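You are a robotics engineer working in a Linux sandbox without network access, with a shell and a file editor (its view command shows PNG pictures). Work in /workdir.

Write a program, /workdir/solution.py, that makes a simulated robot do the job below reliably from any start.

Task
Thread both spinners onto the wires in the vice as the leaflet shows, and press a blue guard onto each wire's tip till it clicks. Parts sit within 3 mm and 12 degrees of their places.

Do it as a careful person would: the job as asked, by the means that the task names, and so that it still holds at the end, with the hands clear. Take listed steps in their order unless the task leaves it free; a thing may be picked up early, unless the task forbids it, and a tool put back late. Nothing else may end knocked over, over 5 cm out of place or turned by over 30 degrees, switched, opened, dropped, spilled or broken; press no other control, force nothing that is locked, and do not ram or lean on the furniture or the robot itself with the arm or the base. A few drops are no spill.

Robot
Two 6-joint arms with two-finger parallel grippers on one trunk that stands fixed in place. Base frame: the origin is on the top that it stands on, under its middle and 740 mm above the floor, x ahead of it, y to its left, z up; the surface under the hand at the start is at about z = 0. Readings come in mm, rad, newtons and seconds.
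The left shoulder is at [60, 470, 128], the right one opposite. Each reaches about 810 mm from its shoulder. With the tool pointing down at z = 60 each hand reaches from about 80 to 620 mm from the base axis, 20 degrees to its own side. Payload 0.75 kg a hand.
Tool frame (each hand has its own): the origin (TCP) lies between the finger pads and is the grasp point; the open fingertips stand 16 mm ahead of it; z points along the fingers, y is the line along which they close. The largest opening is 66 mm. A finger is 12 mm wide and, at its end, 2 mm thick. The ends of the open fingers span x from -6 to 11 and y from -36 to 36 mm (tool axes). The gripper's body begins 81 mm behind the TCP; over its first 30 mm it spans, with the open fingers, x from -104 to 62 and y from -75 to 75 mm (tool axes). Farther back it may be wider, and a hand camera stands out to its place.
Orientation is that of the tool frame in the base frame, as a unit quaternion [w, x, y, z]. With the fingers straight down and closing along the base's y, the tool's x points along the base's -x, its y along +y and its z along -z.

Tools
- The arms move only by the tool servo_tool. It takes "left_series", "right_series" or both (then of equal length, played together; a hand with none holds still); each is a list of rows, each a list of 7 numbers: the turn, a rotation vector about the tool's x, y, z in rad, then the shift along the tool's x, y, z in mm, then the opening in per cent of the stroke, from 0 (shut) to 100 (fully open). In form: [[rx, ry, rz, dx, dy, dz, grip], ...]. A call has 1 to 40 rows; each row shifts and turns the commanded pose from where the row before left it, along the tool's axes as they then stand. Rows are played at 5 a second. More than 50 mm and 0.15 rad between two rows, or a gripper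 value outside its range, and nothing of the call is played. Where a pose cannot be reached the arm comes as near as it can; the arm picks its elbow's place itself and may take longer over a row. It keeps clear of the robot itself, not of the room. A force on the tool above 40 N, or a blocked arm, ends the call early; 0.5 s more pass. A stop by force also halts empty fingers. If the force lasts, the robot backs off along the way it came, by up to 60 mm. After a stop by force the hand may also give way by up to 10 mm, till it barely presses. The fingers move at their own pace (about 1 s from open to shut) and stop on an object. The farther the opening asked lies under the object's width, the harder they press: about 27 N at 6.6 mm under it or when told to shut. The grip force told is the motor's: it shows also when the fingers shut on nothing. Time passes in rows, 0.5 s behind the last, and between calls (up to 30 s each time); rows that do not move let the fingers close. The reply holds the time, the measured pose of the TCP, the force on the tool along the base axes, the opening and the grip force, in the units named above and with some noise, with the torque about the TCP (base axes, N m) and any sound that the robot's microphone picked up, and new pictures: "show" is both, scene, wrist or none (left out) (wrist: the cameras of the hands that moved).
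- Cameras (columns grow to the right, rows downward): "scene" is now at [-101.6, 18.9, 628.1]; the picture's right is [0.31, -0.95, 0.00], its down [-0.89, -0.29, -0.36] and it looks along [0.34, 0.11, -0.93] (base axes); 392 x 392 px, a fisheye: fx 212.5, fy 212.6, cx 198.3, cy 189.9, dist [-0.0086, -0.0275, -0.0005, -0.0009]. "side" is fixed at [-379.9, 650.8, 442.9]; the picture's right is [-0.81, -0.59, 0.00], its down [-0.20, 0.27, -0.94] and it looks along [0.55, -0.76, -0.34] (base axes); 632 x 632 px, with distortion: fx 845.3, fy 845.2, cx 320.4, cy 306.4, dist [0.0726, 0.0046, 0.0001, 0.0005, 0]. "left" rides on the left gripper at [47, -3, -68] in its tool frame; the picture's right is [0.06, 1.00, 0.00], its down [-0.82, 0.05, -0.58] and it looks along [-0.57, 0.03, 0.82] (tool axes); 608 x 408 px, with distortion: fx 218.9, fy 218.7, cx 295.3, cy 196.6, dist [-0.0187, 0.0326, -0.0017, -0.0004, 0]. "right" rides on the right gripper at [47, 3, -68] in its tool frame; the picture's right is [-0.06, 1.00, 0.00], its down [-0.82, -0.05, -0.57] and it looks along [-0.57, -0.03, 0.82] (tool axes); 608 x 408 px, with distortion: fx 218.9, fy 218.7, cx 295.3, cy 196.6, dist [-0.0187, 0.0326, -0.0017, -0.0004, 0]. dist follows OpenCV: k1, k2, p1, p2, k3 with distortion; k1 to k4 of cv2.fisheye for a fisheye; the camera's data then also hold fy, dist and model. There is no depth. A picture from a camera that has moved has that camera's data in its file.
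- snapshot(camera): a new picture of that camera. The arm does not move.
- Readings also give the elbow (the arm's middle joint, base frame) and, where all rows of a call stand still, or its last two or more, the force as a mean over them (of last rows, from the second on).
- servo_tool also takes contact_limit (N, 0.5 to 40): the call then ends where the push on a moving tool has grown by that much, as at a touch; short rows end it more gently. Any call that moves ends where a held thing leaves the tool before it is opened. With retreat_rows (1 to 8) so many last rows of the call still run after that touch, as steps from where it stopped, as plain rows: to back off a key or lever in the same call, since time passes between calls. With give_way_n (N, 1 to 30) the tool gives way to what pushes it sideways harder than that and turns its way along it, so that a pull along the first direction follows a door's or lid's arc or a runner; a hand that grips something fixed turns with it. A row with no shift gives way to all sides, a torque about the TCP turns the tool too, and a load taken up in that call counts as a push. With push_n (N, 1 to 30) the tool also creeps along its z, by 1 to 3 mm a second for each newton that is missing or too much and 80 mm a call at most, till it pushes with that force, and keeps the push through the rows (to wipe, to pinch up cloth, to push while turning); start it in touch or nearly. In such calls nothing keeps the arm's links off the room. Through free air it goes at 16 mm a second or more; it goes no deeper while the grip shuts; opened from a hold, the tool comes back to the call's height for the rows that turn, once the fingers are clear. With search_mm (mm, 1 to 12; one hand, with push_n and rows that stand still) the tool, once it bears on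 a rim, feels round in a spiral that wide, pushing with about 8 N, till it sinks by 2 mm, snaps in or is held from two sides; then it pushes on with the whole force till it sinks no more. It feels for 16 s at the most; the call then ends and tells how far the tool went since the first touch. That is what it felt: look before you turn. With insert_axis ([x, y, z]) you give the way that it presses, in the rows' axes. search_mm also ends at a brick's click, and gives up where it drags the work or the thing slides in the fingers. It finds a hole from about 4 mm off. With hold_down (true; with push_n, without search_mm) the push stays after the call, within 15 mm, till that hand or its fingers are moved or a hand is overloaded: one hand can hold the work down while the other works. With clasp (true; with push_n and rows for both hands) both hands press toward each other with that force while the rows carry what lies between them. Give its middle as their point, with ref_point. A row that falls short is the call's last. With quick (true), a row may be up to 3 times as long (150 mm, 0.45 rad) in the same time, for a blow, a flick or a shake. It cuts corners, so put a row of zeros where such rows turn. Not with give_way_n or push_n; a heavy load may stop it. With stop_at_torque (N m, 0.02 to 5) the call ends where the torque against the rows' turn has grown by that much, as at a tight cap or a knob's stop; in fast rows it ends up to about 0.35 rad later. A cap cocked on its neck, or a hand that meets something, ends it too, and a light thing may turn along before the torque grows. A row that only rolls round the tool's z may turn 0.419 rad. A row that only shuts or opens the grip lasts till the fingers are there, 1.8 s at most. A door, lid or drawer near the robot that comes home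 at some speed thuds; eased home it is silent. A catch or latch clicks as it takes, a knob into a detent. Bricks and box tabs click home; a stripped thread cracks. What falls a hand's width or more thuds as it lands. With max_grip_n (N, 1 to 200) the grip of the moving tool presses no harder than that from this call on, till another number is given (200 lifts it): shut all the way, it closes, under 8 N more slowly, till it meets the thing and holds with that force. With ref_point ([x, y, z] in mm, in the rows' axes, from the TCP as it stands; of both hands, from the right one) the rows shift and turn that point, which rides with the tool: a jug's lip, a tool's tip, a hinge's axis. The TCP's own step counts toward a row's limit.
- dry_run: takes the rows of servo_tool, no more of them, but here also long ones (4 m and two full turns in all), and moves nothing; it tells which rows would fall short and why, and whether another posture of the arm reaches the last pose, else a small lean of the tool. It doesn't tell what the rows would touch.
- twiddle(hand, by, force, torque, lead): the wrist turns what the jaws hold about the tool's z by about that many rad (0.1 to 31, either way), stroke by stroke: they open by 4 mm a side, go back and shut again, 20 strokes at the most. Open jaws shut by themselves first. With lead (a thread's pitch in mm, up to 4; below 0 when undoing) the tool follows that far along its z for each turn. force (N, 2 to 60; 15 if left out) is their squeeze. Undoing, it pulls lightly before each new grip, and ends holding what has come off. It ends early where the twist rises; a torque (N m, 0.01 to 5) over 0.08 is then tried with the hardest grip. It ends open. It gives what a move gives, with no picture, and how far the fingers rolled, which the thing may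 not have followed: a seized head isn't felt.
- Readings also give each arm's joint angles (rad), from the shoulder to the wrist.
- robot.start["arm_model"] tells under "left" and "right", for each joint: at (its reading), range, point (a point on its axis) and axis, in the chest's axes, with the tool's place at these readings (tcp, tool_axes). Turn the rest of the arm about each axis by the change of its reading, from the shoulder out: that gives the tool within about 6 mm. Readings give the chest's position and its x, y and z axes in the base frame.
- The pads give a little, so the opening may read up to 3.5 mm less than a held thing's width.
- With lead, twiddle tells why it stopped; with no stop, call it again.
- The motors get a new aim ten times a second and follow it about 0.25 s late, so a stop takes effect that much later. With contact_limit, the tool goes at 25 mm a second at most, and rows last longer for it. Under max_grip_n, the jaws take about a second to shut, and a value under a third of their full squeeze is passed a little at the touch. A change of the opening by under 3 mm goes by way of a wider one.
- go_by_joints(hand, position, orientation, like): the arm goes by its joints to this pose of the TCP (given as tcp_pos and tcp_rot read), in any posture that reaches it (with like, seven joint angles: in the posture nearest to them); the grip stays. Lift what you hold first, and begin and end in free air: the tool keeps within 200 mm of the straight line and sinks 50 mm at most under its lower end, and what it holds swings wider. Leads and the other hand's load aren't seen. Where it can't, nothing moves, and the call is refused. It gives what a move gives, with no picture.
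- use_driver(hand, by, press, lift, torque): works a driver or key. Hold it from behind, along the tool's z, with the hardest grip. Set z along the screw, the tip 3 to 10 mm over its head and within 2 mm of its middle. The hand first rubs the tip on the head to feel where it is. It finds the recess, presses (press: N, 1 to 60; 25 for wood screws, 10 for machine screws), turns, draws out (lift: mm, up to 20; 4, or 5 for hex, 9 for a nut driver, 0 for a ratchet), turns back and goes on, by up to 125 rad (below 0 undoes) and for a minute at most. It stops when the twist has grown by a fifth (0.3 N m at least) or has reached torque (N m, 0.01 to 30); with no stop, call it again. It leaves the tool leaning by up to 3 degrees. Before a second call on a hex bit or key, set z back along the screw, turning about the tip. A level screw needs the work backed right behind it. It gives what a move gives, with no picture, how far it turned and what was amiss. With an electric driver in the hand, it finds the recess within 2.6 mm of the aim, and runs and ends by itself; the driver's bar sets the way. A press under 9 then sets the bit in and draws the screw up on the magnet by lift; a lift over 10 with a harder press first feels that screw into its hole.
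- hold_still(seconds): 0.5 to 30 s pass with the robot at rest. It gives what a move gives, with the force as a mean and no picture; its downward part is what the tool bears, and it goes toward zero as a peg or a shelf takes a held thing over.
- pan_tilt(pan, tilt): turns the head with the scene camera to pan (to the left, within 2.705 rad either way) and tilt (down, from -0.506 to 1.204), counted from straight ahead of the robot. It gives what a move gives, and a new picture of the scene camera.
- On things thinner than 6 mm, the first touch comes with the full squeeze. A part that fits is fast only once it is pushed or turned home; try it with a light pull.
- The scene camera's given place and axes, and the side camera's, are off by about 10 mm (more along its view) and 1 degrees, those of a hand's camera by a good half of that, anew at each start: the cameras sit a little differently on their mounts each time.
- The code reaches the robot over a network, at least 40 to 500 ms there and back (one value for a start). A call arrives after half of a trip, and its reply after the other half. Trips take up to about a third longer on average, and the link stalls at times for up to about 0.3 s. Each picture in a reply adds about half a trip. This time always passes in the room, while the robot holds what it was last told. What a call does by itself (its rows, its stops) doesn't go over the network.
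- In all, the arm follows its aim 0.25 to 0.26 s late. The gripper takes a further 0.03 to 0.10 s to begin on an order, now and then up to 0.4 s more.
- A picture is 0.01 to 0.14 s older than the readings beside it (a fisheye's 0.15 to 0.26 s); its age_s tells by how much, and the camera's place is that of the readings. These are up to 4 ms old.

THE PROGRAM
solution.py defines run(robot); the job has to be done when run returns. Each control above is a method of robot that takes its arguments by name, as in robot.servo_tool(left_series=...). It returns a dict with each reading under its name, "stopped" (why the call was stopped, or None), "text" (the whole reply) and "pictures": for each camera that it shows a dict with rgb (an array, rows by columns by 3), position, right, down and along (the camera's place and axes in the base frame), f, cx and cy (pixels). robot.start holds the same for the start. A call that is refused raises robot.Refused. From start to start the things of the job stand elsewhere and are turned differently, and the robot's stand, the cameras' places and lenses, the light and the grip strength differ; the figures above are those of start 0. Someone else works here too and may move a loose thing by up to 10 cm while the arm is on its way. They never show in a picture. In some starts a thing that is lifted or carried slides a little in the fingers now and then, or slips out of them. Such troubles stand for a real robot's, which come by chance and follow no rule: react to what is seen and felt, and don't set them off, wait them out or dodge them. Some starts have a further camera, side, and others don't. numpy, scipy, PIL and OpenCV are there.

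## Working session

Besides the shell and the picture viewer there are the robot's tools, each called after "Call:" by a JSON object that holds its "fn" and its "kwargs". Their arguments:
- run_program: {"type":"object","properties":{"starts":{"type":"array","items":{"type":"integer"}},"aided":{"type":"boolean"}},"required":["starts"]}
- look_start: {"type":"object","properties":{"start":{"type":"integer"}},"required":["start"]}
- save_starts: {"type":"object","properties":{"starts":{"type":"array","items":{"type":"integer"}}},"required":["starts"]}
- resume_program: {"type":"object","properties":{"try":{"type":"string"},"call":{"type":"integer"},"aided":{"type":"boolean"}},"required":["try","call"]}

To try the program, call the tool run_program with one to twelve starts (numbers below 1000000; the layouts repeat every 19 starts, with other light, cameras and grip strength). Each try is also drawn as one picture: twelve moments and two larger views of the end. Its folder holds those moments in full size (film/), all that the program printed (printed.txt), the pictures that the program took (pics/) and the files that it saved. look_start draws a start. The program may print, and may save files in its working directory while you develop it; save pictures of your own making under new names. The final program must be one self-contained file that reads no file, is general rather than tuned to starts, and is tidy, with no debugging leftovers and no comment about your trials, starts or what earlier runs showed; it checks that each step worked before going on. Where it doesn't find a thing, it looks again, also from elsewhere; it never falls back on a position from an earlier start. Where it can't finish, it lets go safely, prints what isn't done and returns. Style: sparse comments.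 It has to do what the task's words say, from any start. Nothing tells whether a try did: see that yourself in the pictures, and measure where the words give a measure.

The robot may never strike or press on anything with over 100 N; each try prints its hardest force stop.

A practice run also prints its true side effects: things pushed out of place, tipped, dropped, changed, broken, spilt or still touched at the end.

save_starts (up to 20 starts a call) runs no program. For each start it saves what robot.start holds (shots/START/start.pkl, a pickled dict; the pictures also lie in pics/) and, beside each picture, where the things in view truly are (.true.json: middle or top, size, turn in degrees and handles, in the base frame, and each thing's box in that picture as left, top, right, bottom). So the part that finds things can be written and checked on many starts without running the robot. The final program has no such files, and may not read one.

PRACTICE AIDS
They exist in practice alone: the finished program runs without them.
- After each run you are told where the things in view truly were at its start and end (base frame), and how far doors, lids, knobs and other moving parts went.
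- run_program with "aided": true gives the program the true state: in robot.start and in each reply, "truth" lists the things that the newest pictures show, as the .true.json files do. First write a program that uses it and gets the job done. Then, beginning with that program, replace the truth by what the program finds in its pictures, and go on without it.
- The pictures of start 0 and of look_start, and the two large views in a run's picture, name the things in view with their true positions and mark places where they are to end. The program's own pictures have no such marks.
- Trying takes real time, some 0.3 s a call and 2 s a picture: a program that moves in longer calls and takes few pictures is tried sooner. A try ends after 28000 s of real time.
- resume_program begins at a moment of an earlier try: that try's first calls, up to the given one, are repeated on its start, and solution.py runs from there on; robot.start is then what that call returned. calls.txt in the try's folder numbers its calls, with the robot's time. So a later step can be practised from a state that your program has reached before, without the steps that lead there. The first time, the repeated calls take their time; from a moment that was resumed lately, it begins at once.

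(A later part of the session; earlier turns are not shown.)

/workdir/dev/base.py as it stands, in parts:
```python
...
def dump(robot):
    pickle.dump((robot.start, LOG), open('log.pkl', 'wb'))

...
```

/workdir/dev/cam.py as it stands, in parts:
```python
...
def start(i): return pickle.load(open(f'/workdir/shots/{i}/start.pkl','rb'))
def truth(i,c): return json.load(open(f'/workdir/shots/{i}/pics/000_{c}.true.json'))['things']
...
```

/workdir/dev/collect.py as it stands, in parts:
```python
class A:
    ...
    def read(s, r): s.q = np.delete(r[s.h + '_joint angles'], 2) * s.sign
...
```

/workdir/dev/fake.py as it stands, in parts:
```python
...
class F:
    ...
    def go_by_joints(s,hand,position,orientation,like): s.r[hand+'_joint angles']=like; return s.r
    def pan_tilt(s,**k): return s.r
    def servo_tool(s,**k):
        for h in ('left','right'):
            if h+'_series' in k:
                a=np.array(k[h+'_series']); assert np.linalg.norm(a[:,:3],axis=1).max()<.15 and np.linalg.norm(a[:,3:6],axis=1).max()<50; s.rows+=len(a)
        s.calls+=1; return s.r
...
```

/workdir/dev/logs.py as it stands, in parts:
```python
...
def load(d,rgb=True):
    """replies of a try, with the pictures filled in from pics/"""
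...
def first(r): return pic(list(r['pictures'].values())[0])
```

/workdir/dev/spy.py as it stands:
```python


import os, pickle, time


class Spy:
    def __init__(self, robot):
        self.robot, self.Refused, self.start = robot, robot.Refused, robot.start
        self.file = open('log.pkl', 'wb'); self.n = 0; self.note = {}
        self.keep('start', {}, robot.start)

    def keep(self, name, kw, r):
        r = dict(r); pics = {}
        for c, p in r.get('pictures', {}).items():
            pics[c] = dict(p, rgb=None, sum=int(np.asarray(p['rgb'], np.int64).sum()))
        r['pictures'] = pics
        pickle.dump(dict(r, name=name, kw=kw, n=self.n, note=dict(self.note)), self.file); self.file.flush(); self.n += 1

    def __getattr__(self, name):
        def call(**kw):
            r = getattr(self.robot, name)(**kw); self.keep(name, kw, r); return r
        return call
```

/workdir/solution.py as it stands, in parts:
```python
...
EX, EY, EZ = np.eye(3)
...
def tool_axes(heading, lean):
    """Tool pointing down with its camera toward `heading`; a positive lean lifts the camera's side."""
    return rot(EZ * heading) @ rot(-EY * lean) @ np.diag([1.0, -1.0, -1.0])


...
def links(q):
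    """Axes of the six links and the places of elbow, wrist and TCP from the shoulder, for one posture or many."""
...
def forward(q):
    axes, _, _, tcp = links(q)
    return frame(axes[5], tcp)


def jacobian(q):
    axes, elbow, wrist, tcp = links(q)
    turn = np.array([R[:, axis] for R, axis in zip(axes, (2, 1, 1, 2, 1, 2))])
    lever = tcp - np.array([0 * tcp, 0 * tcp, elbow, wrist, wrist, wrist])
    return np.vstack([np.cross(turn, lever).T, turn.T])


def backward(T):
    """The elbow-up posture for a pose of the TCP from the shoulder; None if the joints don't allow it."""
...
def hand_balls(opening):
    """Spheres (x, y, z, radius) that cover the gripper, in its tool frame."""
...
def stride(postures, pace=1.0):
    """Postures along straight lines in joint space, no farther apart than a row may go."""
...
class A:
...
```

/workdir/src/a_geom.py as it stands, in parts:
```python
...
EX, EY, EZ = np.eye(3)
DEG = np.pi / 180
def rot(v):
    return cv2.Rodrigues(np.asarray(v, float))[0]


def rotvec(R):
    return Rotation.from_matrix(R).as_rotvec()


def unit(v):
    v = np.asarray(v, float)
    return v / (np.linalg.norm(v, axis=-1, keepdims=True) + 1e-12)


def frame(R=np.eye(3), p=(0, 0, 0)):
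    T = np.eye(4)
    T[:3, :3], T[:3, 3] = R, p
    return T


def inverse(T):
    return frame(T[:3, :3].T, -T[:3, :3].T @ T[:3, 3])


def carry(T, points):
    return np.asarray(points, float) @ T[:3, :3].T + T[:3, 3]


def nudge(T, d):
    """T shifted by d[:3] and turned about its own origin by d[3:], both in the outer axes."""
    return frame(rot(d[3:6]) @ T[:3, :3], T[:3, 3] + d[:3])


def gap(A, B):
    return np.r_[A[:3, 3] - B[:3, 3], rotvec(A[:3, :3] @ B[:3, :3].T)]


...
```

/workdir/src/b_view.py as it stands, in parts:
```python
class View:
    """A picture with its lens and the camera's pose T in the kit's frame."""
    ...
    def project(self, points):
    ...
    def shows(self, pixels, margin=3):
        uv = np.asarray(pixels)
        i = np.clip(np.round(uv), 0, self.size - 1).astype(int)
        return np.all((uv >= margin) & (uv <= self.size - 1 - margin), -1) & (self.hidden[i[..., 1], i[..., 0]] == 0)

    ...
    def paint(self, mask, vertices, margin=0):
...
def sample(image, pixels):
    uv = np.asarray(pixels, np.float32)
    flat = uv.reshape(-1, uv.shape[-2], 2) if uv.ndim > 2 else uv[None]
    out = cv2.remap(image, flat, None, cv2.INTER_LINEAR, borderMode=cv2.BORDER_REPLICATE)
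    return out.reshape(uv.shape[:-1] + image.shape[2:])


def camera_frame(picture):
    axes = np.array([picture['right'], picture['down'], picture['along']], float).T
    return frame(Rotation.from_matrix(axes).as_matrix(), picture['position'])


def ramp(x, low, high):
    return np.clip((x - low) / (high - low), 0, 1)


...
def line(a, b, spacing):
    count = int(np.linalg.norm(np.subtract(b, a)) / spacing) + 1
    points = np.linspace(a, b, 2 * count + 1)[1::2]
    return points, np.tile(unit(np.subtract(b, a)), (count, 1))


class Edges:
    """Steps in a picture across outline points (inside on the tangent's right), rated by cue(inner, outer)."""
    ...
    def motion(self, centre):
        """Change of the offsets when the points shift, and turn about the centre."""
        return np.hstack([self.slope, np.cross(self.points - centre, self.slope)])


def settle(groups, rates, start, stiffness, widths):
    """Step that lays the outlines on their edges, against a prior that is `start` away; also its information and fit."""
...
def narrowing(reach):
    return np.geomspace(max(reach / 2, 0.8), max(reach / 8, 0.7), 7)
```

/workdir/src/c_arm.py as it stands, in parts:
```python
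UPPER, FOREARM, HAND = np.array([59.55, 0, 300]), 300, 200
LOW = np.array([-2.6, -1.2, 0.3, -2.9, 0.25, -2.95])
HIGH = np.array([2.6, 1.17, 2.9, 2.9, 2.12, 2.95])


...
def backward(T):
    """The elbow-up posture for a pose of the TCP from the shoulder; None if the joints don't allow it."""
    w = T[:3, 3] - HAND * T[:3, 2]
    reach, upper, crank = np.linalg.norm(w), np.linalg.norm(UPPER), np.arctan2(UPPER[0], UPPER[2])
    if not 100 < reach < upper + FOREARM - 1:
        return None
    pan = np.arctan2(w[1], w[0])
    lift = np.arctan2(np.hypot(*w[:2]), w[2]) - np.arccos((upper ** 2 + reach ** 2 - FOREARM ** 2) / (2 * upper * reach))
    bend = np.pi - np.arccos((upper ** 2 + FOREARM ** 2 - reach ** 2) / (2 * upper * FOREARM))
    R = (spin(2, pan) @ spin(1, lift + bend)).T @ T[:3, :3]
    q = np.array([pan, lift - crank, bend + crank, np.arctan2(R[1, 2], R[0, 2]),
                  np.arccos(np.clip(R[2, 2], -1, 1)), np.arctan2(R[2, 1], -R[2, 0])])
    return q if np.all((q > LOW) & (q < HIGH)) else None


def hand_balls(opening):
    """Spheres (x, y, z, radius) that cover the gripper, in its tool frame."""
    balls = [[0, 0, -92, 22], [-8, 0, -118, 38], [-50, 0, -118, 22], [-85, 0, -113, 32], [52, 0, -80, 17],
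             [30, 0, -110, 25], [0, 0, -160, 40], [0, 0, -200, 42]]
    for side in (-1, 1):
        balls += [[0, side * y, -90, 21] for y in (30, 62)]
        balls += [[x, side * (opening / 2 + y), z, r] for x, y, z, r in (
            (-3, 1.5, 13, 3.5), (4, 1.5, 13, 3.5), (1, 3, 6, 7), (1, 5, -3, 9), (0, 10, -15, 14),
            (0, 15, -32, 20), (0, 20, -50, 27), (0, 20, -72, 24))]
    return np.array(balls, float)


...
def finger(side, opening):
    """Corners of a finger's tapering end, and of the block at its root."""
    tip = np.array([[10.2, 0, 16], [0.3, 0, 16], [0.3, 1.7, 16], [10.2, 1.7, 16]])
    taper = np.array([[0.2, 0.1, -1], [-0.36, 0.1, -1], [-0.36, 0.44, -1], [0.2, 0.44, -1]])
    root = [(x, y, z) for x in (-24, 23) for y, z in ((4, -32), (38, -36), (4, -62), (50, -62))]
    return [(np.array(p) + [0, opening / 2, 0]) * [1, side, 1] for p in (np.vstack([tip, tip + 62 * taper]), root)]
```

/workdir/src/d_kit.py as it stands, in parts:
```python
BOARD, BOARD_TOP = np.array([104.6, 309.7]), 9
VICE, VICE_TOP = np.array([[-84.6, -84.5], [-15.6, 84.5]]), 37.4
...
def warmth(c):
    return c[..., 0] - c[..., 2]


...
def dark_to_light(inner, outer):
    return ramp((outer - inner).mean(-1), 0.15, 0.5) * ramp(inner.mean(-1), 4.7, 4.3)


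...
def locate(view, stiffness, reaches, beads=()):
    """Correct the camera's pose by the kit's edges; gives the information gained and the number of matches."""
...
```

View /workdir/v/a.png

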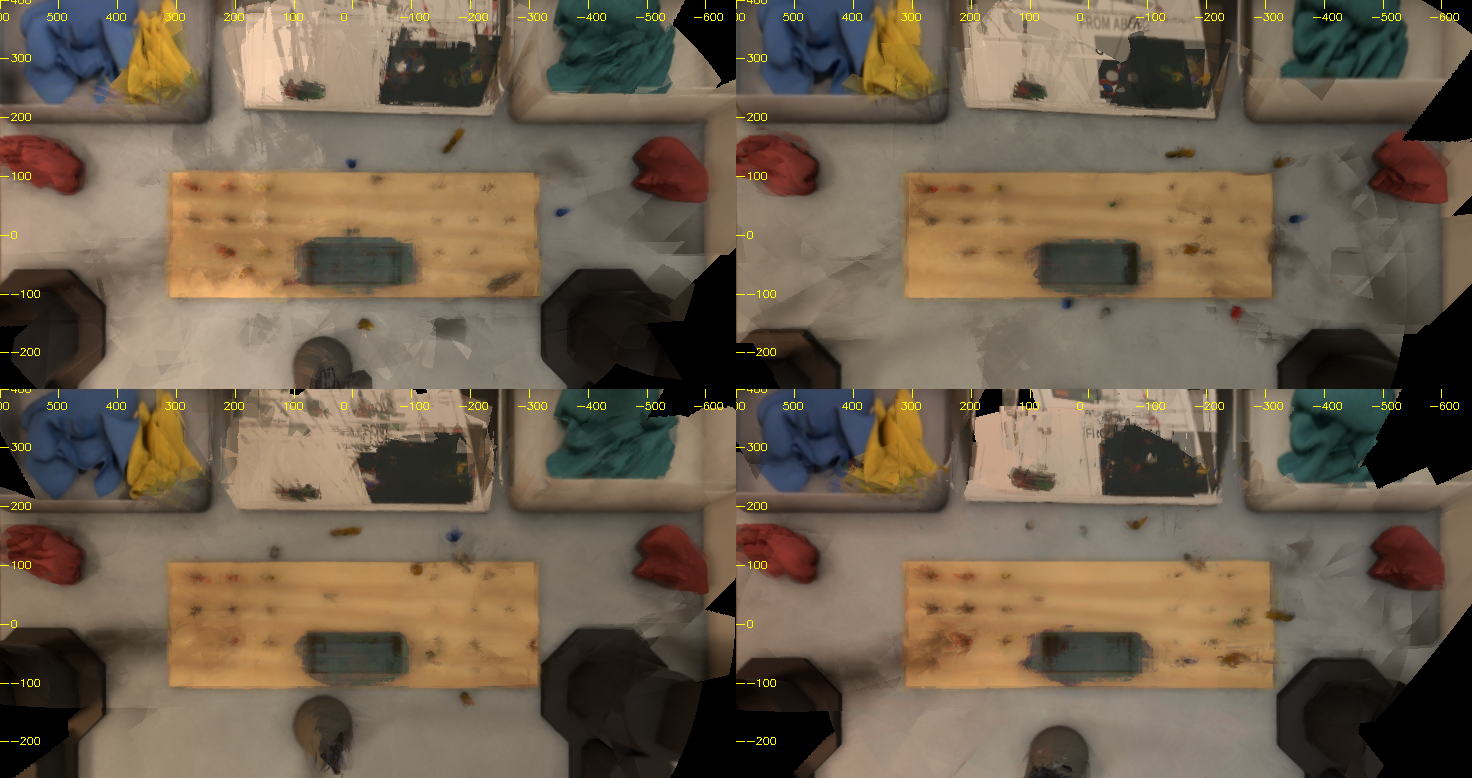

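```bash
cd /workdir && python3 - <<'E'
s=open('src/c_arm.py').read()
s=s.replace("""LOW = np.array([-2.6, -1.2, 0.3, -2.9, 0.25, -2.95])
HIGH = np.array([2.6, 1.17, 2.9, 2.9, 2.12, 2.95])
""","""LOW = np.array([-2.6, -1.2, 0.4, -2.9, 0.25, -2.97])
HIGH = np.array([2.6, 1.17, 2.9, 2.9, 2.13, 2.97])
OPEN, PAD_X, FINGERTIP = 66.0, 3.0, 15.2
""")
s=s.replace("""; None if the joints don't allow it.""","""; None if it is out of reach.""")
s=s.replace("""    q = np.array([pan, lift - crank, bend + crank, np.arctan2(R[1, 2], R[0, 2]),
                  np.arccos(np.clip(R[2, 2], -1, 1)), np.arctan2(R[2, 1], -R[2, 0])])
    return q if np.all((q > LOW) & (q < HIGH)) else None
""","""    return np.array([pan, lift - crank, bend + crank, np.arctan2(R[1, 2], R[0, 2]),
                     np.arccos(np.clip(R[2, 2], -1, 1)), np.arctan2(R[2, 1], -R[2, 0])])
""")
s=s.replace("""            (-3, 1.5, 13, 3.5), (4, 1.5, 13, 3.5), (1, 3, 6, 7), (1, 5, -3, 9), (0, 10, -15, 14),
            (0, 15, -32, 20), (0, 20, -50, 27), (0, 20, -72, 24))]""","""            (0, 1.3, 13.2, 2), (3.3, 1.3, 13.2, 2), (6.6, 1.3, 13.2, 2), (-0.5, 3, 7, 4), (6.5, 3, 7, 4),
            (-2.5, 5, -1, 5.5), (7, 5, -1, 5.5), (-5, 8, -12, 8), (7, 8, -12, 8), (0, 14, -30, 19),
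            (0, 22, -50, 27), (0, 22, -72, 24))]""")
s=s.replace("np.array([[10.2, 0, 16], [0.3, 0, 16], [0.3, 1.7, 16], [10.2, 1.7, 16]])","np.array([[8.3, 0, 0], [-1.6, 0, 0], [-1.6, 1.7, 0], [8.3, 1.7, 0]]) + FINGERTIP * EZ")
s=s.replace("for x in (-24, 23) for y, z in ((4, -32), (38, -36), (4, -62), (50, -62))","for x in (-26, 20) for y, z in ((4, -33), (36, -38), (4, -62), (50, -62))")
s+='''

def fit_mount(view, mount):
    """The camera's pose on the gripper, from the outline of the open fingers."""
    sides = []
    for side in (-1, 1):
        c = finger(side, OPEN)[0]
        for a, b in ((c[3] + (c[7] - c[3]) * 0.5, c[3]), (c[0], c[1]), (c[1], c[1] + (c[5] - c[1]) * 0.5)):
            points, tangents = line(a + unit(b - a), b - unit(b - a), 0.8)
            sides.append((points, -side * tangents))
    view.T = mount
    for reach in (40, 30, 16, 8, 4, 3):
        edges = Edges(view, *map(np.vstack, zip(*sides)), dark_to_light, reach)
        step, _, fit = settle([edges], [-edges.motion(view.eye)], gap(mount, view.T),
                              np.diag(np.array([4, 4, 4, 0.004, 0.004, 0.004]) ** -2.0), narrowing(reach))
        view.T = nudge(view.T, step)
    return view.T, fit.mean()
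'''
open('src/c_arm.py','w').write(s)
s=open('src/d_kit.py').read()
s=s.replace("* ramp(inner.mean(-1), 4.7, 4.3)","* ramp(inner.mean(-1), 4.7, 4.3)")
s+='''

def find_kit(picture):
    """Pose of the robot's base in the kit's frame, from the head camera; None if the board doesn't show."""
    view, best = View(picture, camera_frame(picture)), (0.25, None)
    cell = 5
    u, v = np.mgrid[-330:335:cell, -620:625:cell]
    pattern = np.where((abs(u) < BOARD[0]) & (abs(v) < BOARD[1]), 1.0, -1.0 * ((abs(u) < BOARD[0] + 45) & (abs(v) < BOARD[1] + 45)))
    pattern[(u > VICE[0, 0]) & (u < VICE[1, 0]) & (abs(v) < VICE[1, 1])] = -1.5
    pattern = pattern[35:-35, 52:-52].astype(np.float32)
    for yaw in np.arange(-24, 25, 2) * DEG:
        kit = frame(rot(EZ * yaw), [280, 0, 0])
        colour = np.log(sample(view.rgb, view.project(carry(kit, np.dstack([u, v, 0 * u + BOARD_TOP])))) + 12)
        match = cv2.matchTemplate(warmth(colour) + 0.5 * colour[..., 0], pattern, cv2.TM_CCOEFF_NORMED)
        _, score, _, (j, i) = cv2.minMaxLoc(match)
        if score > best[0]:
            best = score, kit @ frame(p=[u[i + 35, 0] - u[35, 0] + u[0, 0] - u[0, 0] + u[35, 0] - u[35, 0], 0, 0])
    return best
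'''
s=s[:s.index("\n\ndef find_kit")]+'''

def find_kit(picture):
    """The robot's base frame as seen from the kit, by the head camera; None if the board doesn't show."""
    view, cell, best, found = View(picture, camera_frame(picture)), 5, 0.4, None
    u, v = np.mgrid[-150:151:cell, -355:356:cell]
    pattern = np.where((abs(u) < BOARD[0]) & (abs(v) < BOARD[1]), 1, -1).astype(np.float32)
    pattern[(u > VICE[0, 0]) & (u < VICE[1, 0]) & (abs(v) < VICE[1, 1])] = -1.5
    u, v = np.mgrid[-330:331:cell, -600:601:cell]
    for yaw in np.arange(-24, 25, 2) * DEG:
        trial = frame(rot(EZ * yaw), [280, 0, 0])
        colour = np.log(sample(view.rgb, view.project(carry(trial, np.dstack([u, v, 0 * u + BOARD_TOP])))) + 12)
        match = cv2.matchTemplate(warmth(colour) + 0.5 * colour[..., 0], pattern, cv2.TM_CCOEFF_NORMED)
        _, score, _, (j, i) = cv2.minMaxLoc(match)
        if score > best:
            best, found = score, trial @ frame(p=[u[i, j] + 150, v[i, j] + 355, 0])
    if found is None:
        return None
    head = view.T
    view.T = inverse(found) @ head
    locate(view, np.diag(np.array([12, 12, 12, 0.02, 0.02, 0.03]) ** -2.0), (10, 5, 3))
    kit = head @ inverse(view.T)
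    return inverse(frame(rot(EZ * rotvec(kit[:3, :3])[2]), kit[:3, 3] * [1, 1, 0]))
'''
open('src/d_kit.py','w').write(s)
E
cat > dev/t1.py <<'E'
from dev.h import *
import cam
for i in range(19):
    X0=[t['centre'][0] for t in cam.truth(i,'scene')+cam.truth(i,'side') if t['name']=='white bead'][0]
    P=[cam.start(i)['pictures']['scene']]+([first(load('008_start%d'%i)[3])] if i in CS else [])
    o=[]
    for p in P:
        B=find_kit(p); o.append(None if B is None else gap(inverse(B),frame(p=[X0-23,-51,0]))[[0,1,5]]*[1,1,57])
    r=cam.start(i); f=[]
    for h in ('left','right'):
        q=r[h+'_tcp_rot']; M=inverse(frame(Rotation.from_quat([*q[1:],q[0]]).as_matrix(),r[h+'_tcp_pos']))@camera_frame(r['pictures'][h]); f.append(round(fit_mount(View(r['pictures'][h],M),M)[1],2))
    print(i,*o,*f)
E
time python3 -m dev.t1
```

```text
0 [ 13.05 -17.67  -0.24] 0.81 0.74
1 [ 0.41 10.5   0.52] 0.91 0.97
2 [-1.84 -0.18 -0.43] 0.42 0.67
3 [-2.26 -6.93  1.19] [-0.43 -4.57  1.11] 0.9 0.89
4 [-16.11  -5.92  -0.59] [-16.47  -1.39  -0.61] 0.82 0.92
5 [ 10.57 -12.85   0.74] 0.96 0.98
6 [12.7  16.85  0.28] 0.86 0.92
7 [  4.22 -19.27   0.36] 0.95 0.9
8 [-7.09 -6.12 -0.51] [-10.6   -8.5   -0.68] 0.89 0.76
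9 [ 8.53 -1.8  -0.29] [ 6.7  -4.6  -0.17] 0.99 0.97
10 [14.55  5.07  0.24] 0.85 0.86
11 [ 4.96  2.97 -0.23] 0.7 0.8
12 [ 7.97 -8.35 -0.79] [10.36 -3.2  -0.6 ] 0.87 0.85
13 [  0.53 -16.85  -0.16] [ -0.34 -16.56  -0.11] 0.91 0.99
14 [9.44 9.57 0.16] [ 3.13 10.82 -0.  ] 0.87 0.69
15 [ 6.46 12.18  1.05] 0.95 0.97
16 [-12.03   2.84  -0.46] [-16.59  -1.38  -0.3 ] 0.92 0.99
17 [17.95 15.52  0.32] 0.93 0.93
18 [-3.3   2.59 -0.1 ] 0.97 0.96
real	0m10.632s
user	0m10.629s
sys	0m0.144s
```

```bash
cd /workdir && cat > src/f_room.py <<'E'


def to_rods(points, a, b, radius):
    """Distance from each point to the nearest of some capsules."""
    d = b - a
    length = (d * d).sum(-1) + 1e-9
    along = points @ d.T - (a * d).sum(-1)
    t = np.clip(along / length, 0, 1)
    square = (points * points).sum(-1)[..., None] - 2 * points @ a.T + (a * a).sum(-1) - t * (2 * along - t * length)
    return (np.sqrt(np.maximum(square, 0)) - radius).min(-1)


def to_box(points, low, high):
    return np.linalg.norm(points - np.clip(points, low, high), axis=-1)


def floor_at(point):
    if np.all((point[:2] > VICE[0]) & (point[:2] < VICE[1])):
        return VICE_TOP + 1
    return BOARD_TOP if np.all(np.abs(point[:2]) < BOARD) else 0


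class Room:
    """What the arms must keep clear of, in the kit's frame."""

    def __init__(self, base, parts):
        self.base, self.parts = base, parts
        self.leaflet = np.array([190.0, 0.0])

    def rods(self, skip):
        rods = [([u, v, 9], [u, v, 18], 4.5) for u, v in PEGS]
        for tip in WIRES.values():
            rods += [([*tip[:2], 38], [*tip[:2], 56], 10.5), ([*tip[:2], 60], tip - EZ, 1.2)]
        mast = ((0, 0, 0), (0, 0, 42), 48), ((0, 0, 40), (0, 0, 95), 38), ((0, 0, 90), (-110, 0, 600), 22)
        columns = [((60, y, 0), (60, y, 115), 62) for y in (-470, 470)]
        rods += [(carry(self.base, a), carry(self.base, b), r) for a, b, r in (*mast, *columns)]
        rods += [rod for part in self.parts if part.T is not None and part is not skip for rod in part.rods()]
        return [np.array(column, float) for column in zip(*rods)]

    def distance(self, points, skip=None):
        u, v, z = np.moveaxis(points, -1, 0)
        x, y, _ = np.moveaxis(carry(inverse(self.base), points), -1, 0)
        ahead = self.leaflet[0] + self.leaflet[1] * v - u
        boxes = (([*-BOARD, -9], [*BOARD, BOARD_TOP]), ([*VICE[0], 0], [*VICE[1], VICE_TOP + 1]),
                 ([185, -620, 0], [500, -262, 100]), ([185, 232, 0], [500, 620, 85]),
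                 ([50, -620, 0], [175, -465, 40]), ([55, 445, 0], [175, 620, 40]))
        return np.min([z, v + 600, 480 - u, 640 - z, to_rods(points, *self.rods(skip)),
                       *(to_box(points, *box) for box in boxes),
                       np.max([0.89 * ahead + 0.45 * z, z - 270, v - 220, -245 - v], 0),
                       np.maximum(np.hypot(x - 60, abs(y) - 470) - 108, z - 25)], 0)
E
cat > src/g_hand.py <<'E'


class Trouble(Exception):
    """A step that didn't work and has to be planned anew."""


class Hand:
    """One arm with its gripper and camera; it learns the arm's errors from every picture of the kit."""

    def __init__(self, robot, name, room):
        self.robot, self.name, self.room = robot, name, room
        s = 1 if name == 'right' else -1
        self.sign, self.shoulder = np.array([s, 1, 1, s, 1, s]), np.array([60, -470 * s, 128.0])
        self.root = room.base @ frame(p=self.shoulder)
        self.errors = np.zeros(18)
        self.doubt = np.diag(np.r_[15, 15, 2, 0.005, 0.006, 0.015, 0.01, 0.007, 0.008, 0.03, 0.03, 0.04,
                                   0.5, 0.5, 0.7, 0.004, 0.004, 0.004] ** 2)
        self.mount = inverse(self.read(robot.start)) @ camera_frame(robot.start['pictures'][name])
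        self.rest = backward(frame(tool_axes(np.pi, 0), [210, 100 * s, 140]))
        self.aim, self.in_step = self.q, False
        self.opening, self.load, self.other = OPEN, None, None

    def read(self, reply):
        w, x, y, z = reply[self.name + '_tcp_rot']
        T = frame(Rotation.from_quat([x, y, z, w]).as_matrix(), reply[self.name + '_tcp_pos'])
        q = np.delete(reply[self.name + '_joint angles'], 2) * self.sign
        weight = 1 / np.array([0.06] * 3 + [0.0008] * 3)
        miss = gap(frame(p=-self.shoulder) @ T, forward(q)) * weight
        self.q = q + np.linalg.lstsq(np.vstack([jacobian(q) * weight[:, None], np.eye(6) / 0.0004]),
                                     np.r_[miss, np.zeros(6)], rcond=None)[0]
        self.width = reply[self.name + '_width']
        return T

    def pose(self, q=None, errors=None):
        q, e = self.q if q is None else q, self.errors if errors is None else errors
        return nudge(self.root, e[:6]) @ forward(q + e[6:12]) @ nudge(np.eye(4), e[12:])

    def posture(self, T):
        e = self.errors
        q = backward(inverse(nudge(self.root, e[:6])) @ T @ inverse(nudge(np.eye(4), e[12:])))
        if q is not None and all(np.all((a > LOW) & (a < HIGH)) for a in (q, q - e[6:12])):
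            return q - e[6:12]
        return None

    def balls(self, postures, opening=None):
        """Centres and radii of spheres that cover the gripper, what it holds, and the arm."""
        axes, elbow, wrist, tcp = links(np.atleast_2d(postures) + self.errors[6:12])
        balls = hand_balls(opening or (self.width if self.load else self.opening))
        if self.load:
            balls = np.vstack([balls, self.load.balls()])
        t = np.linspace(0, 1, 7)[:, None]
        centres = np.concatenate([tcp[:, None] + balls[:, :3] @ axes[5].transpose(0, 2, 1),
                                  elbow[:, None] * (1 - t) + wrist[:, None] * t,
                                  (axes[1] @ (280 * EZ))[:, None] * t[4:]], 1)
        return carry(nudge(self.root, self.errors[:6]), centres), np.r_[balls[:, 3], [36] * 10]

    def clearance(self, postures, opening=None, skip=None, alone=False):
        """Free room round the arm at each posture; the bulky parts count as nearer than the fingers."""
        centres, radii = self.balls(postures, opening)
        radii = radii + 3 * (radii > 15)
        free = (self.room.distance(centres, skip or self.load) - radii).min(1)
        if not alone:
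            theirs, sizes = self.other.balls(self.other.q)
            free = np.minimum(free, (to_rods(centres, theirs[0], theirs[0], sizes) - radii).min(1))
        folded = np.linalg.norm(centres[:, 3, None] - centres[:, -10:-4], axis=-1).min(1) < 55
        return np.where(folded, -1, free)

    def look(self, picture, q=None):
        """The picture as a view placed by the kit's edges; the arm's errors are learnt on the way."""
        q = self.q if q is None else q
        guess = self.pose(q) @ self.mount
        rates = np.array([gap(self.pose(q, self.errors + 1e-5 * e) @ self.mount, guess) for e in np.eye(18)]).T / 1e-5
        spread = rates @ self.doubt @ rates.T + np.diag(np.array([0.6] * 3 + [0.0025] * 3) ** 2)
        view = self.view(picture, guess)
        blur = np.sqrt(np.trace(spread[:3, :3])) + 220 * np.sqrt(np.trace(spread[3:, 3:]))
        reaches = [r for r in (44, 30, 16, 8) if r < 2.5 * blur] + [4, 3]
        beads = [p.T[:3, 3] for p in self.room.parts if p.on_peg]
        information, view.matched = locate(view, np.linalg.inv(spread), reaches, beads)
        if view.matched > 30:
            gain = self.doubt @ rates.T
            self.errors = self.errors + gain @ np.linalg.solve(spread, gap(view.T, guess))
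            self.doubt = self.doubt - gain @ np.linalg.solve(np.eye(6) + information @ spread, information) @ gain.T
        view.tool = view.T @ inverse(self.mount)
        return view

    def view(self, picture, T):
        view = View(picture, T)
        for side in (-1, 1):
            for piece in finger(side, self.width):
                view.paint(view.hidden, carry(T @ inverse(self.mount), piece), 2)
        return view

    def snap(self):
        reply = self.robot.snapshot(camera=self.name)
        return self.look(reply['pictures'][self.name])

    def play(self, postures, show=False, wait=0, **options):
        """Command the postures one to a row; gives the last reply."""
        poses = [forward(q) for q in (self.aim, *postures)]
        steps = [inverse(a) @ b for a, b in zip(poses, poses[1:])] + [np.eye(4)] * (wait + show)
        rows = [[*rotvec(T[:3, :3]).tolist(), *T[:3, 3].tolist(), float(100 * self.opening / OPEN)] for T in steps]
        while rows:
            last = {'show': 'wrist'} if show and len(rows) <= 40 else {}
            reply = self.robot.servo_tool(**{self.name + '_series': rows[:40]}, **last, **options)
            rows = rows[40:]
            self.read(reply)
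            self.other.read(reply)
            if reply['stopped']:
                self.aim, self.in_step = self.q, False
                raise Trouble(reply['stopped'])
        self.aim = postures[-1] if len(postures) else self.aim
        return reply

    def resync(self):
        """Make the commanded pose known again, by ordering the arm to where it is."""
        T = forward(self.aim)
        x, y, z, w = Rotation.from_matrix(T[:3, :3]).as_quat().tolist()
        self.read(self.robot.go_by_joints(hand=self.name, position=(T[:3, 3] + self.shoulder).tolist(),
                                          orientation=[w, x, y, z], like=np.insert(self.aim * self.sign, 2, 0).tolist()))
        self.in_step = True

    def lifted(self, q, height=250):
        T = self.pose(q)
        for rise in np.linspace(max(height - T[2, 3], 0), 0, 8):
            above = self.posture(frame(p=rise * EZ) @ T)
            if above is not None:
                return above
        return q

    def route(self, start, goal, margin, tries):
        """Postures that lead from start to goal through free air; None if none are found."""
        ends = self.clearance([start, goal])

        def free(way):
            path = stride(way, 0.35)
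            tcp = links(path)[3]
            room = np.minimum(*(e - 1.5 + 0.2 * np.linalg.norm(tcp - p, axis=1) for e, p in zip(ends, tcp[[0, -1]])))
            return np.all(self.clearance(path) >= np.minimum(margin, room))

        a, b = self.lifted(start), self.lifted(goal)
        low_a, low_b = (self.lifted(q, self.pose(q)[2, 3] + 50) for q in (start, goal))
        ways = [[], [low_b], [low_a], [low_a, low_b], [b], [a], [a, b], [a, self.rest, b]]
        rng = np.random.default_rng(0)
        for _ in range(tries):
            spread = rng.uniform(0.2, 1) * np.array([0.5, 0.5, 0.5, 0.6, 0.5, 1])
            via = [np.clip(q + rng.normal(0, spread) - [0, 0.2, -0.1, 0, 0, 0], LOW, HIGH) for q in (a, (a + b) / 2, b)]
            ways.append([[a, low_a][rng.integers(2)], *[via[1:2], via[::2]][rng.integers(2)], [b, low_b][rng.integers(2)]])
        return next(([start, *way, goal] for way in ways if free([start, *way, goal])), None)

    def travel(self, goal, show=False, margin=18):
        if not self.in_step:
            self.resync()
        start = self.aim - sag(self.aim)
        way = self.route(start, goal, margin, 0)
        if way is None and not self.other.parked():
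            self.other.park()
        way = way or self.route(start, goal, margin, 40) or self.route(start, goal, margin / 2, 150)
        if way is None:
            raise Trouble('no free way for the %s arm' % self.name)
        reply = self.play([q + sag(q) for q in stride(way)[1:]], show)
        return self.look(reply['pictures'][self.name]) if show else reply

    def parked(self):
        return np.abs(self.q - self.rest).max() < 0.1

    def park(self):
        if not self.in_step:
            self.resync()
        start = self.aim - sag(self.aim)
        way = self.route(start, self.rest, 18, 40) or self.route(start, self.rest, 8, 150)
        if way is None:
            raise Trouble('no free way for the %s arm' % self.name)
        self.play([q + sag(q) for q in stride(way)[1:]])


def sag(q):
    """What a command needs on top of a posture to bear the arm's weight."""
    return np.array([0, -3.4e-5 * np.hypot(*links(q)[2][:2]), -0.009, 0, 0, 0])
E
cat > src/h_survey.py <<'E'


def calibrate(hand):
    """Look at the kit from three postures, to learn the camera's mount and the arm's errors."""
    side, shots = np.sign(hand.shoulder[1]), []
    for u, v, heading, lean in ((-60, 230, 180, 0), (-60, 110, 180 - 50 * side, 5), (-20, 200, 180 + 50 * side, -5)):
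        for back in np.linspace(0, 1, 6):
            place = np.array([u, side * v, 260.0])
            goal = hand.posture(frame(tool_axes(heading * DEG, lean * DEG), place + back * (hand.pose(hand.rest)[:3, 3] - place)))
            if goal is not None and hand.clearance(goal)[0] > 35:
                hand.travel(goal, margin=35)
                shots.append((hand.play([], show=True)['pictures'][hand.name], hand.q))
                break
    bright = dict(shots[0][0], rgb=np.max([picture['rgb'] for picture, _ in shots], 0))
    hand.mount, fit = fit_mount(View(bright, hand.mount), hand.mount)
    views = [hand.look(*shot) for shot in shots]
    return fit > 0.5 and min(view.matched for view in views) > 80


def sight(view, points):
    """How well a view shows things at these points, from 0 to 1."""
    ray = view.eye - points
    distance = np.linalg.norm(ray, axis=-1)
    over_vice = np.zeros(len(points), bool)
    for z in (20, VICE_TOP + 3):
        passing = points + ray * (np.maximum(z - points[:, 2], 0) / ray[:, 2])[:, None]
        over_vice |= np.all((passing[:, :2] > VICE[0] - 5) & (passing[:, :2] < VICE[1] + 5), 1) & (points[:, 2] < VICE_TOP)
    seen = np.all([view.shows(view.project(points + d), 8) for d in 12 * np.array([EX, -EX, EY, -EY])], 0)
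    return seen * ~over_vice * ramp(distance, 380, 230) * ramp(ray[:, 2] / distance, 0.5, 0.8)


def plan_survey(hands, picture, points, rng, least, most):
    """Postures whose pictures together show the points several times over."""
    options = []
    for hand in hands:
        probe = hand.view(picture, hand.mount)
        for _ in range(250):
            place = points[rng.integers(len(points))] * [1, 1, 0] + rng.normal(0, [70, 70, 0]) + rng.uniform(110, 230) * EZ
            toward = hand.root[:3, 3] - place
            heading = np.arctan2(toward[1], toward[0]) + rng.uniform(-1.6, 1.6)
            q = hand.posture(frame(tool_axes(heading, rng.uniform(0, 0.45)), place))
            if q is not None and q[2] > 0.6 and hand.clearance(q, alone=True)[0] > 25:
                probe.T = hand.pose(q) @ hand.mount
                options.append((hand, q, sight(probe, points)))
    chosen, covered = [], np.zeros(len(points))
    while options and len(chosen) < most:
        gains = [(shown * 0.4 ** covered).mean() for _, _, shown in options]
        if max(gains) < least:
            break
        hand, q, shown = options.pop(int(np.argmax(gains)))
        chosen.append((hand, q))
        covered += shown
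    return chosen


def survey(hands, picture, points, rng, least=0.012, most=18):
    chosen, views = plan_survey(hands, picture, points, rng, least, most), []
    for hand in hands:
        todo = [q for h, q in chosen if h is hand]
        while todo:
            q = todo.pop(int(np.argmin([np.abs(q - hand.q) @ [3, 3, 3, 1, 1, 1] for q in todo])))
            if hand.clearance(q)[0] < 25:
                hand.other.park()
            views.append(hand.travel(q, show=True))
    return views
E
cat > dev/surv.py <<'E'


def run(robot):
    robot = Spy(robot)
    base = find_kit(robot.pan_tilt(pan=0, tilt=1.15)['pictures']['scene'])
    room = Room(base, [])
    hands = [Hand(robot, name, room) for name in ('right', 'left')]
    hands[0].other, hands[1].other = hands[::-1]
    for hand in hands:
        hand.aim = hand.q + sag(hand.q); hand.resync()
    for hand in hands: hand.park()
    for hand in hands:
        ok = calibrate(hand); print(ok, np.round(hand.errors[:12] * ([1] * 3 + [1e3] * 9)))
    u, v = np.mgrid[-170:190:20, -380:381:20].reshape(2, -1)
    pts = np.array([[a, b, floor_at(np.array([a, b])) + 8] for a, b in zip(u, v)], float); pts = pts[pts[:, 2] < 30]
    views = survey(hands, robot.start['pictures']['left'], pts, np.random.default_rng(0))
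    print([int(v.matched) for v in views], robot.start['t'])
    pickle.dump([(v.T, v.tool, int(v.rgb.sum())) for v in views], open('views.pkl', 'wb'))
E
cat > dev/build.sh <<'E'
#!/bin/bash
# build.sh [extra dev files...]: solution.py = src/* + extras
cd /workdir; cat src/*.py "$@" > solution.py; python3 -m py_compile solution.py
E
chmod +x dev/build.sh; dev/build.sh dev/spy.py dev/surv.py
cat > dev/t2.py <<'E'
from dev.h import *
import cam
class R: pass
# self-collision distances seen in the dataset, and a dry survey plan
r=R(); r.start=cam.start(3); room=Room(frame(p=[-220,51,0]),[]); H=[Hand(r,n,room) for n in ('right','left')]; H[0].other,H[1].other=H[::-1]
O=pickle.load(open('data/poses.pkl','rb')); A=[]
for (st,h),d in O.items():
    for o in d['obs']:
        c,_=H[0].balls(o['q']); A.append((np.linalg.norm(c[:,3,None]-c[:,-10:-4],axis=-1).min(),np.abs(o['qc']-o['q'])[3:].max()*1e3,o['q'][4],o['q'][5]))
print(np.array(sorted(A)[:8]))
for h in H: h.q=h.rest
u,v=np.mgrid[-170:190:20,-380:381:20].reshape(2,-1); pts=np.array([[a,b,floor_at(np.array([a,b]))+8] for a,b in zip(u,v)],float); pts=pts[pts[:,2]<30]
t=time.time(); C=plan_survey(H,r.start['pictures']['left'],pts,np.random.default_rng(0),.012,18); print(time.time()-t,len(C)); cov=0
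for h,q in C:
    v=h.view(r.start['pictures']['left'],h.pose(q)@h.mount); cov=cov+sight(v,pts); t=time.time(); w=h.route(h.rest,q,18,0); print(h.name,h.pose(q)[:3,3],q,w and len(w),round(time.time()-t,2))
print(np.percentile(cov,[0,2,5,25,50,90]))
E
python3 -m dev.t2
```

```text
[[46.67  9.52  2.03  2.92]
 [53.29  7.18  1.96 -2.93]
 [56.84  5.38  1.93  2.91]
 [62.94  8.15  1.86  2.92]
 [63.43  8.01  2.02 -2.61]
 [70.97  7.52  1.79 -2.88]
 [75.07  8.05  1.84  2.66]
 [76.79 11.26  2.07  2.35]]
0.5852019786834717 18
left [ 34.27  92.08 166.52] [-1.09  0.74  0.69 -0.16  2.08 -0.42] 2 0.01
right [ -78.27 -221.7   173.86] [ 1.45 -0.26  2.1  -0.29  1.65 -0.7 ] 2 0.01
left [-57.74 204.57 126.31] [-1.4   0.2   1.72  0.24  1.59  0.56] 2 0.01
right [ 18.44 -76.84 154.52] [0.88 0.19 1.64 0.41 1.47 1.17] 2 0.01
left [-66.16 290.49 169.66] [-1.29 -0.09  1.93  0.13  1.68  0.33] 2 0.01
right [ 106.5  -257.6   128.24] [ 0.59  0.1   1.82 -0.07  1.53 -0.23] 2 0.01
right [ -18.63 -314.55  115.49] [ 0.93 -0.33  2.35 -0.26  1.44 -0.62] 2 0.01
left [ 88.3  202.8  159.04] [-0.79  0.22  1.53 -0.24  1.48 -1.18] 2 0.01
right [-104.29 -243.33  174.32] [ 1.4  -0.37  2.16 -0.13  1.65 -0.41] 2 0.01
left [-48.25 192.89 165.29] [-1.18  0.16  1.61 -0.11  1.65 -0.39] 2 0.01
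right [ 51.64 -43.85 112.42] [0.94 0.49 1.31 0.26 1.64 0.7 ] 2 0.01
left [ 74.07 333.29 146.64] [-0.47 -0.13  2.02 -0.32  1.32 -1.29] 2 0.01
left [-90.13 102.15 161.97] [-1.38  0.26  1.45 -0.06  1.47 -0.96] 2 0.01
right [  15.03 -262.93  183.19] [ 0.51 -0.33  2.09  0.26  1.51  1.09] 2 0.01
left [-89.22 250.15 153.29] [-1.18 -0.02  1.9  -0.19  1.59 -0.52] 2 0.01
right [-166.53 -232.85  171.28] [ 1.45 -0.27  2.12  0.15  1.72  0.33] 2 0.01
left [112.89 196.46 116.21] [-0.86  0.29  1.56 -0.02  1.33 -0.5 ] 2 0.01
right [  65.7  -155.26  164.55] [0.79 0.01 1.77 0.12 1.41 1.15] 2 0.01
[0.2  1.19 1.65 2.34 3.09 5.1 ]
```

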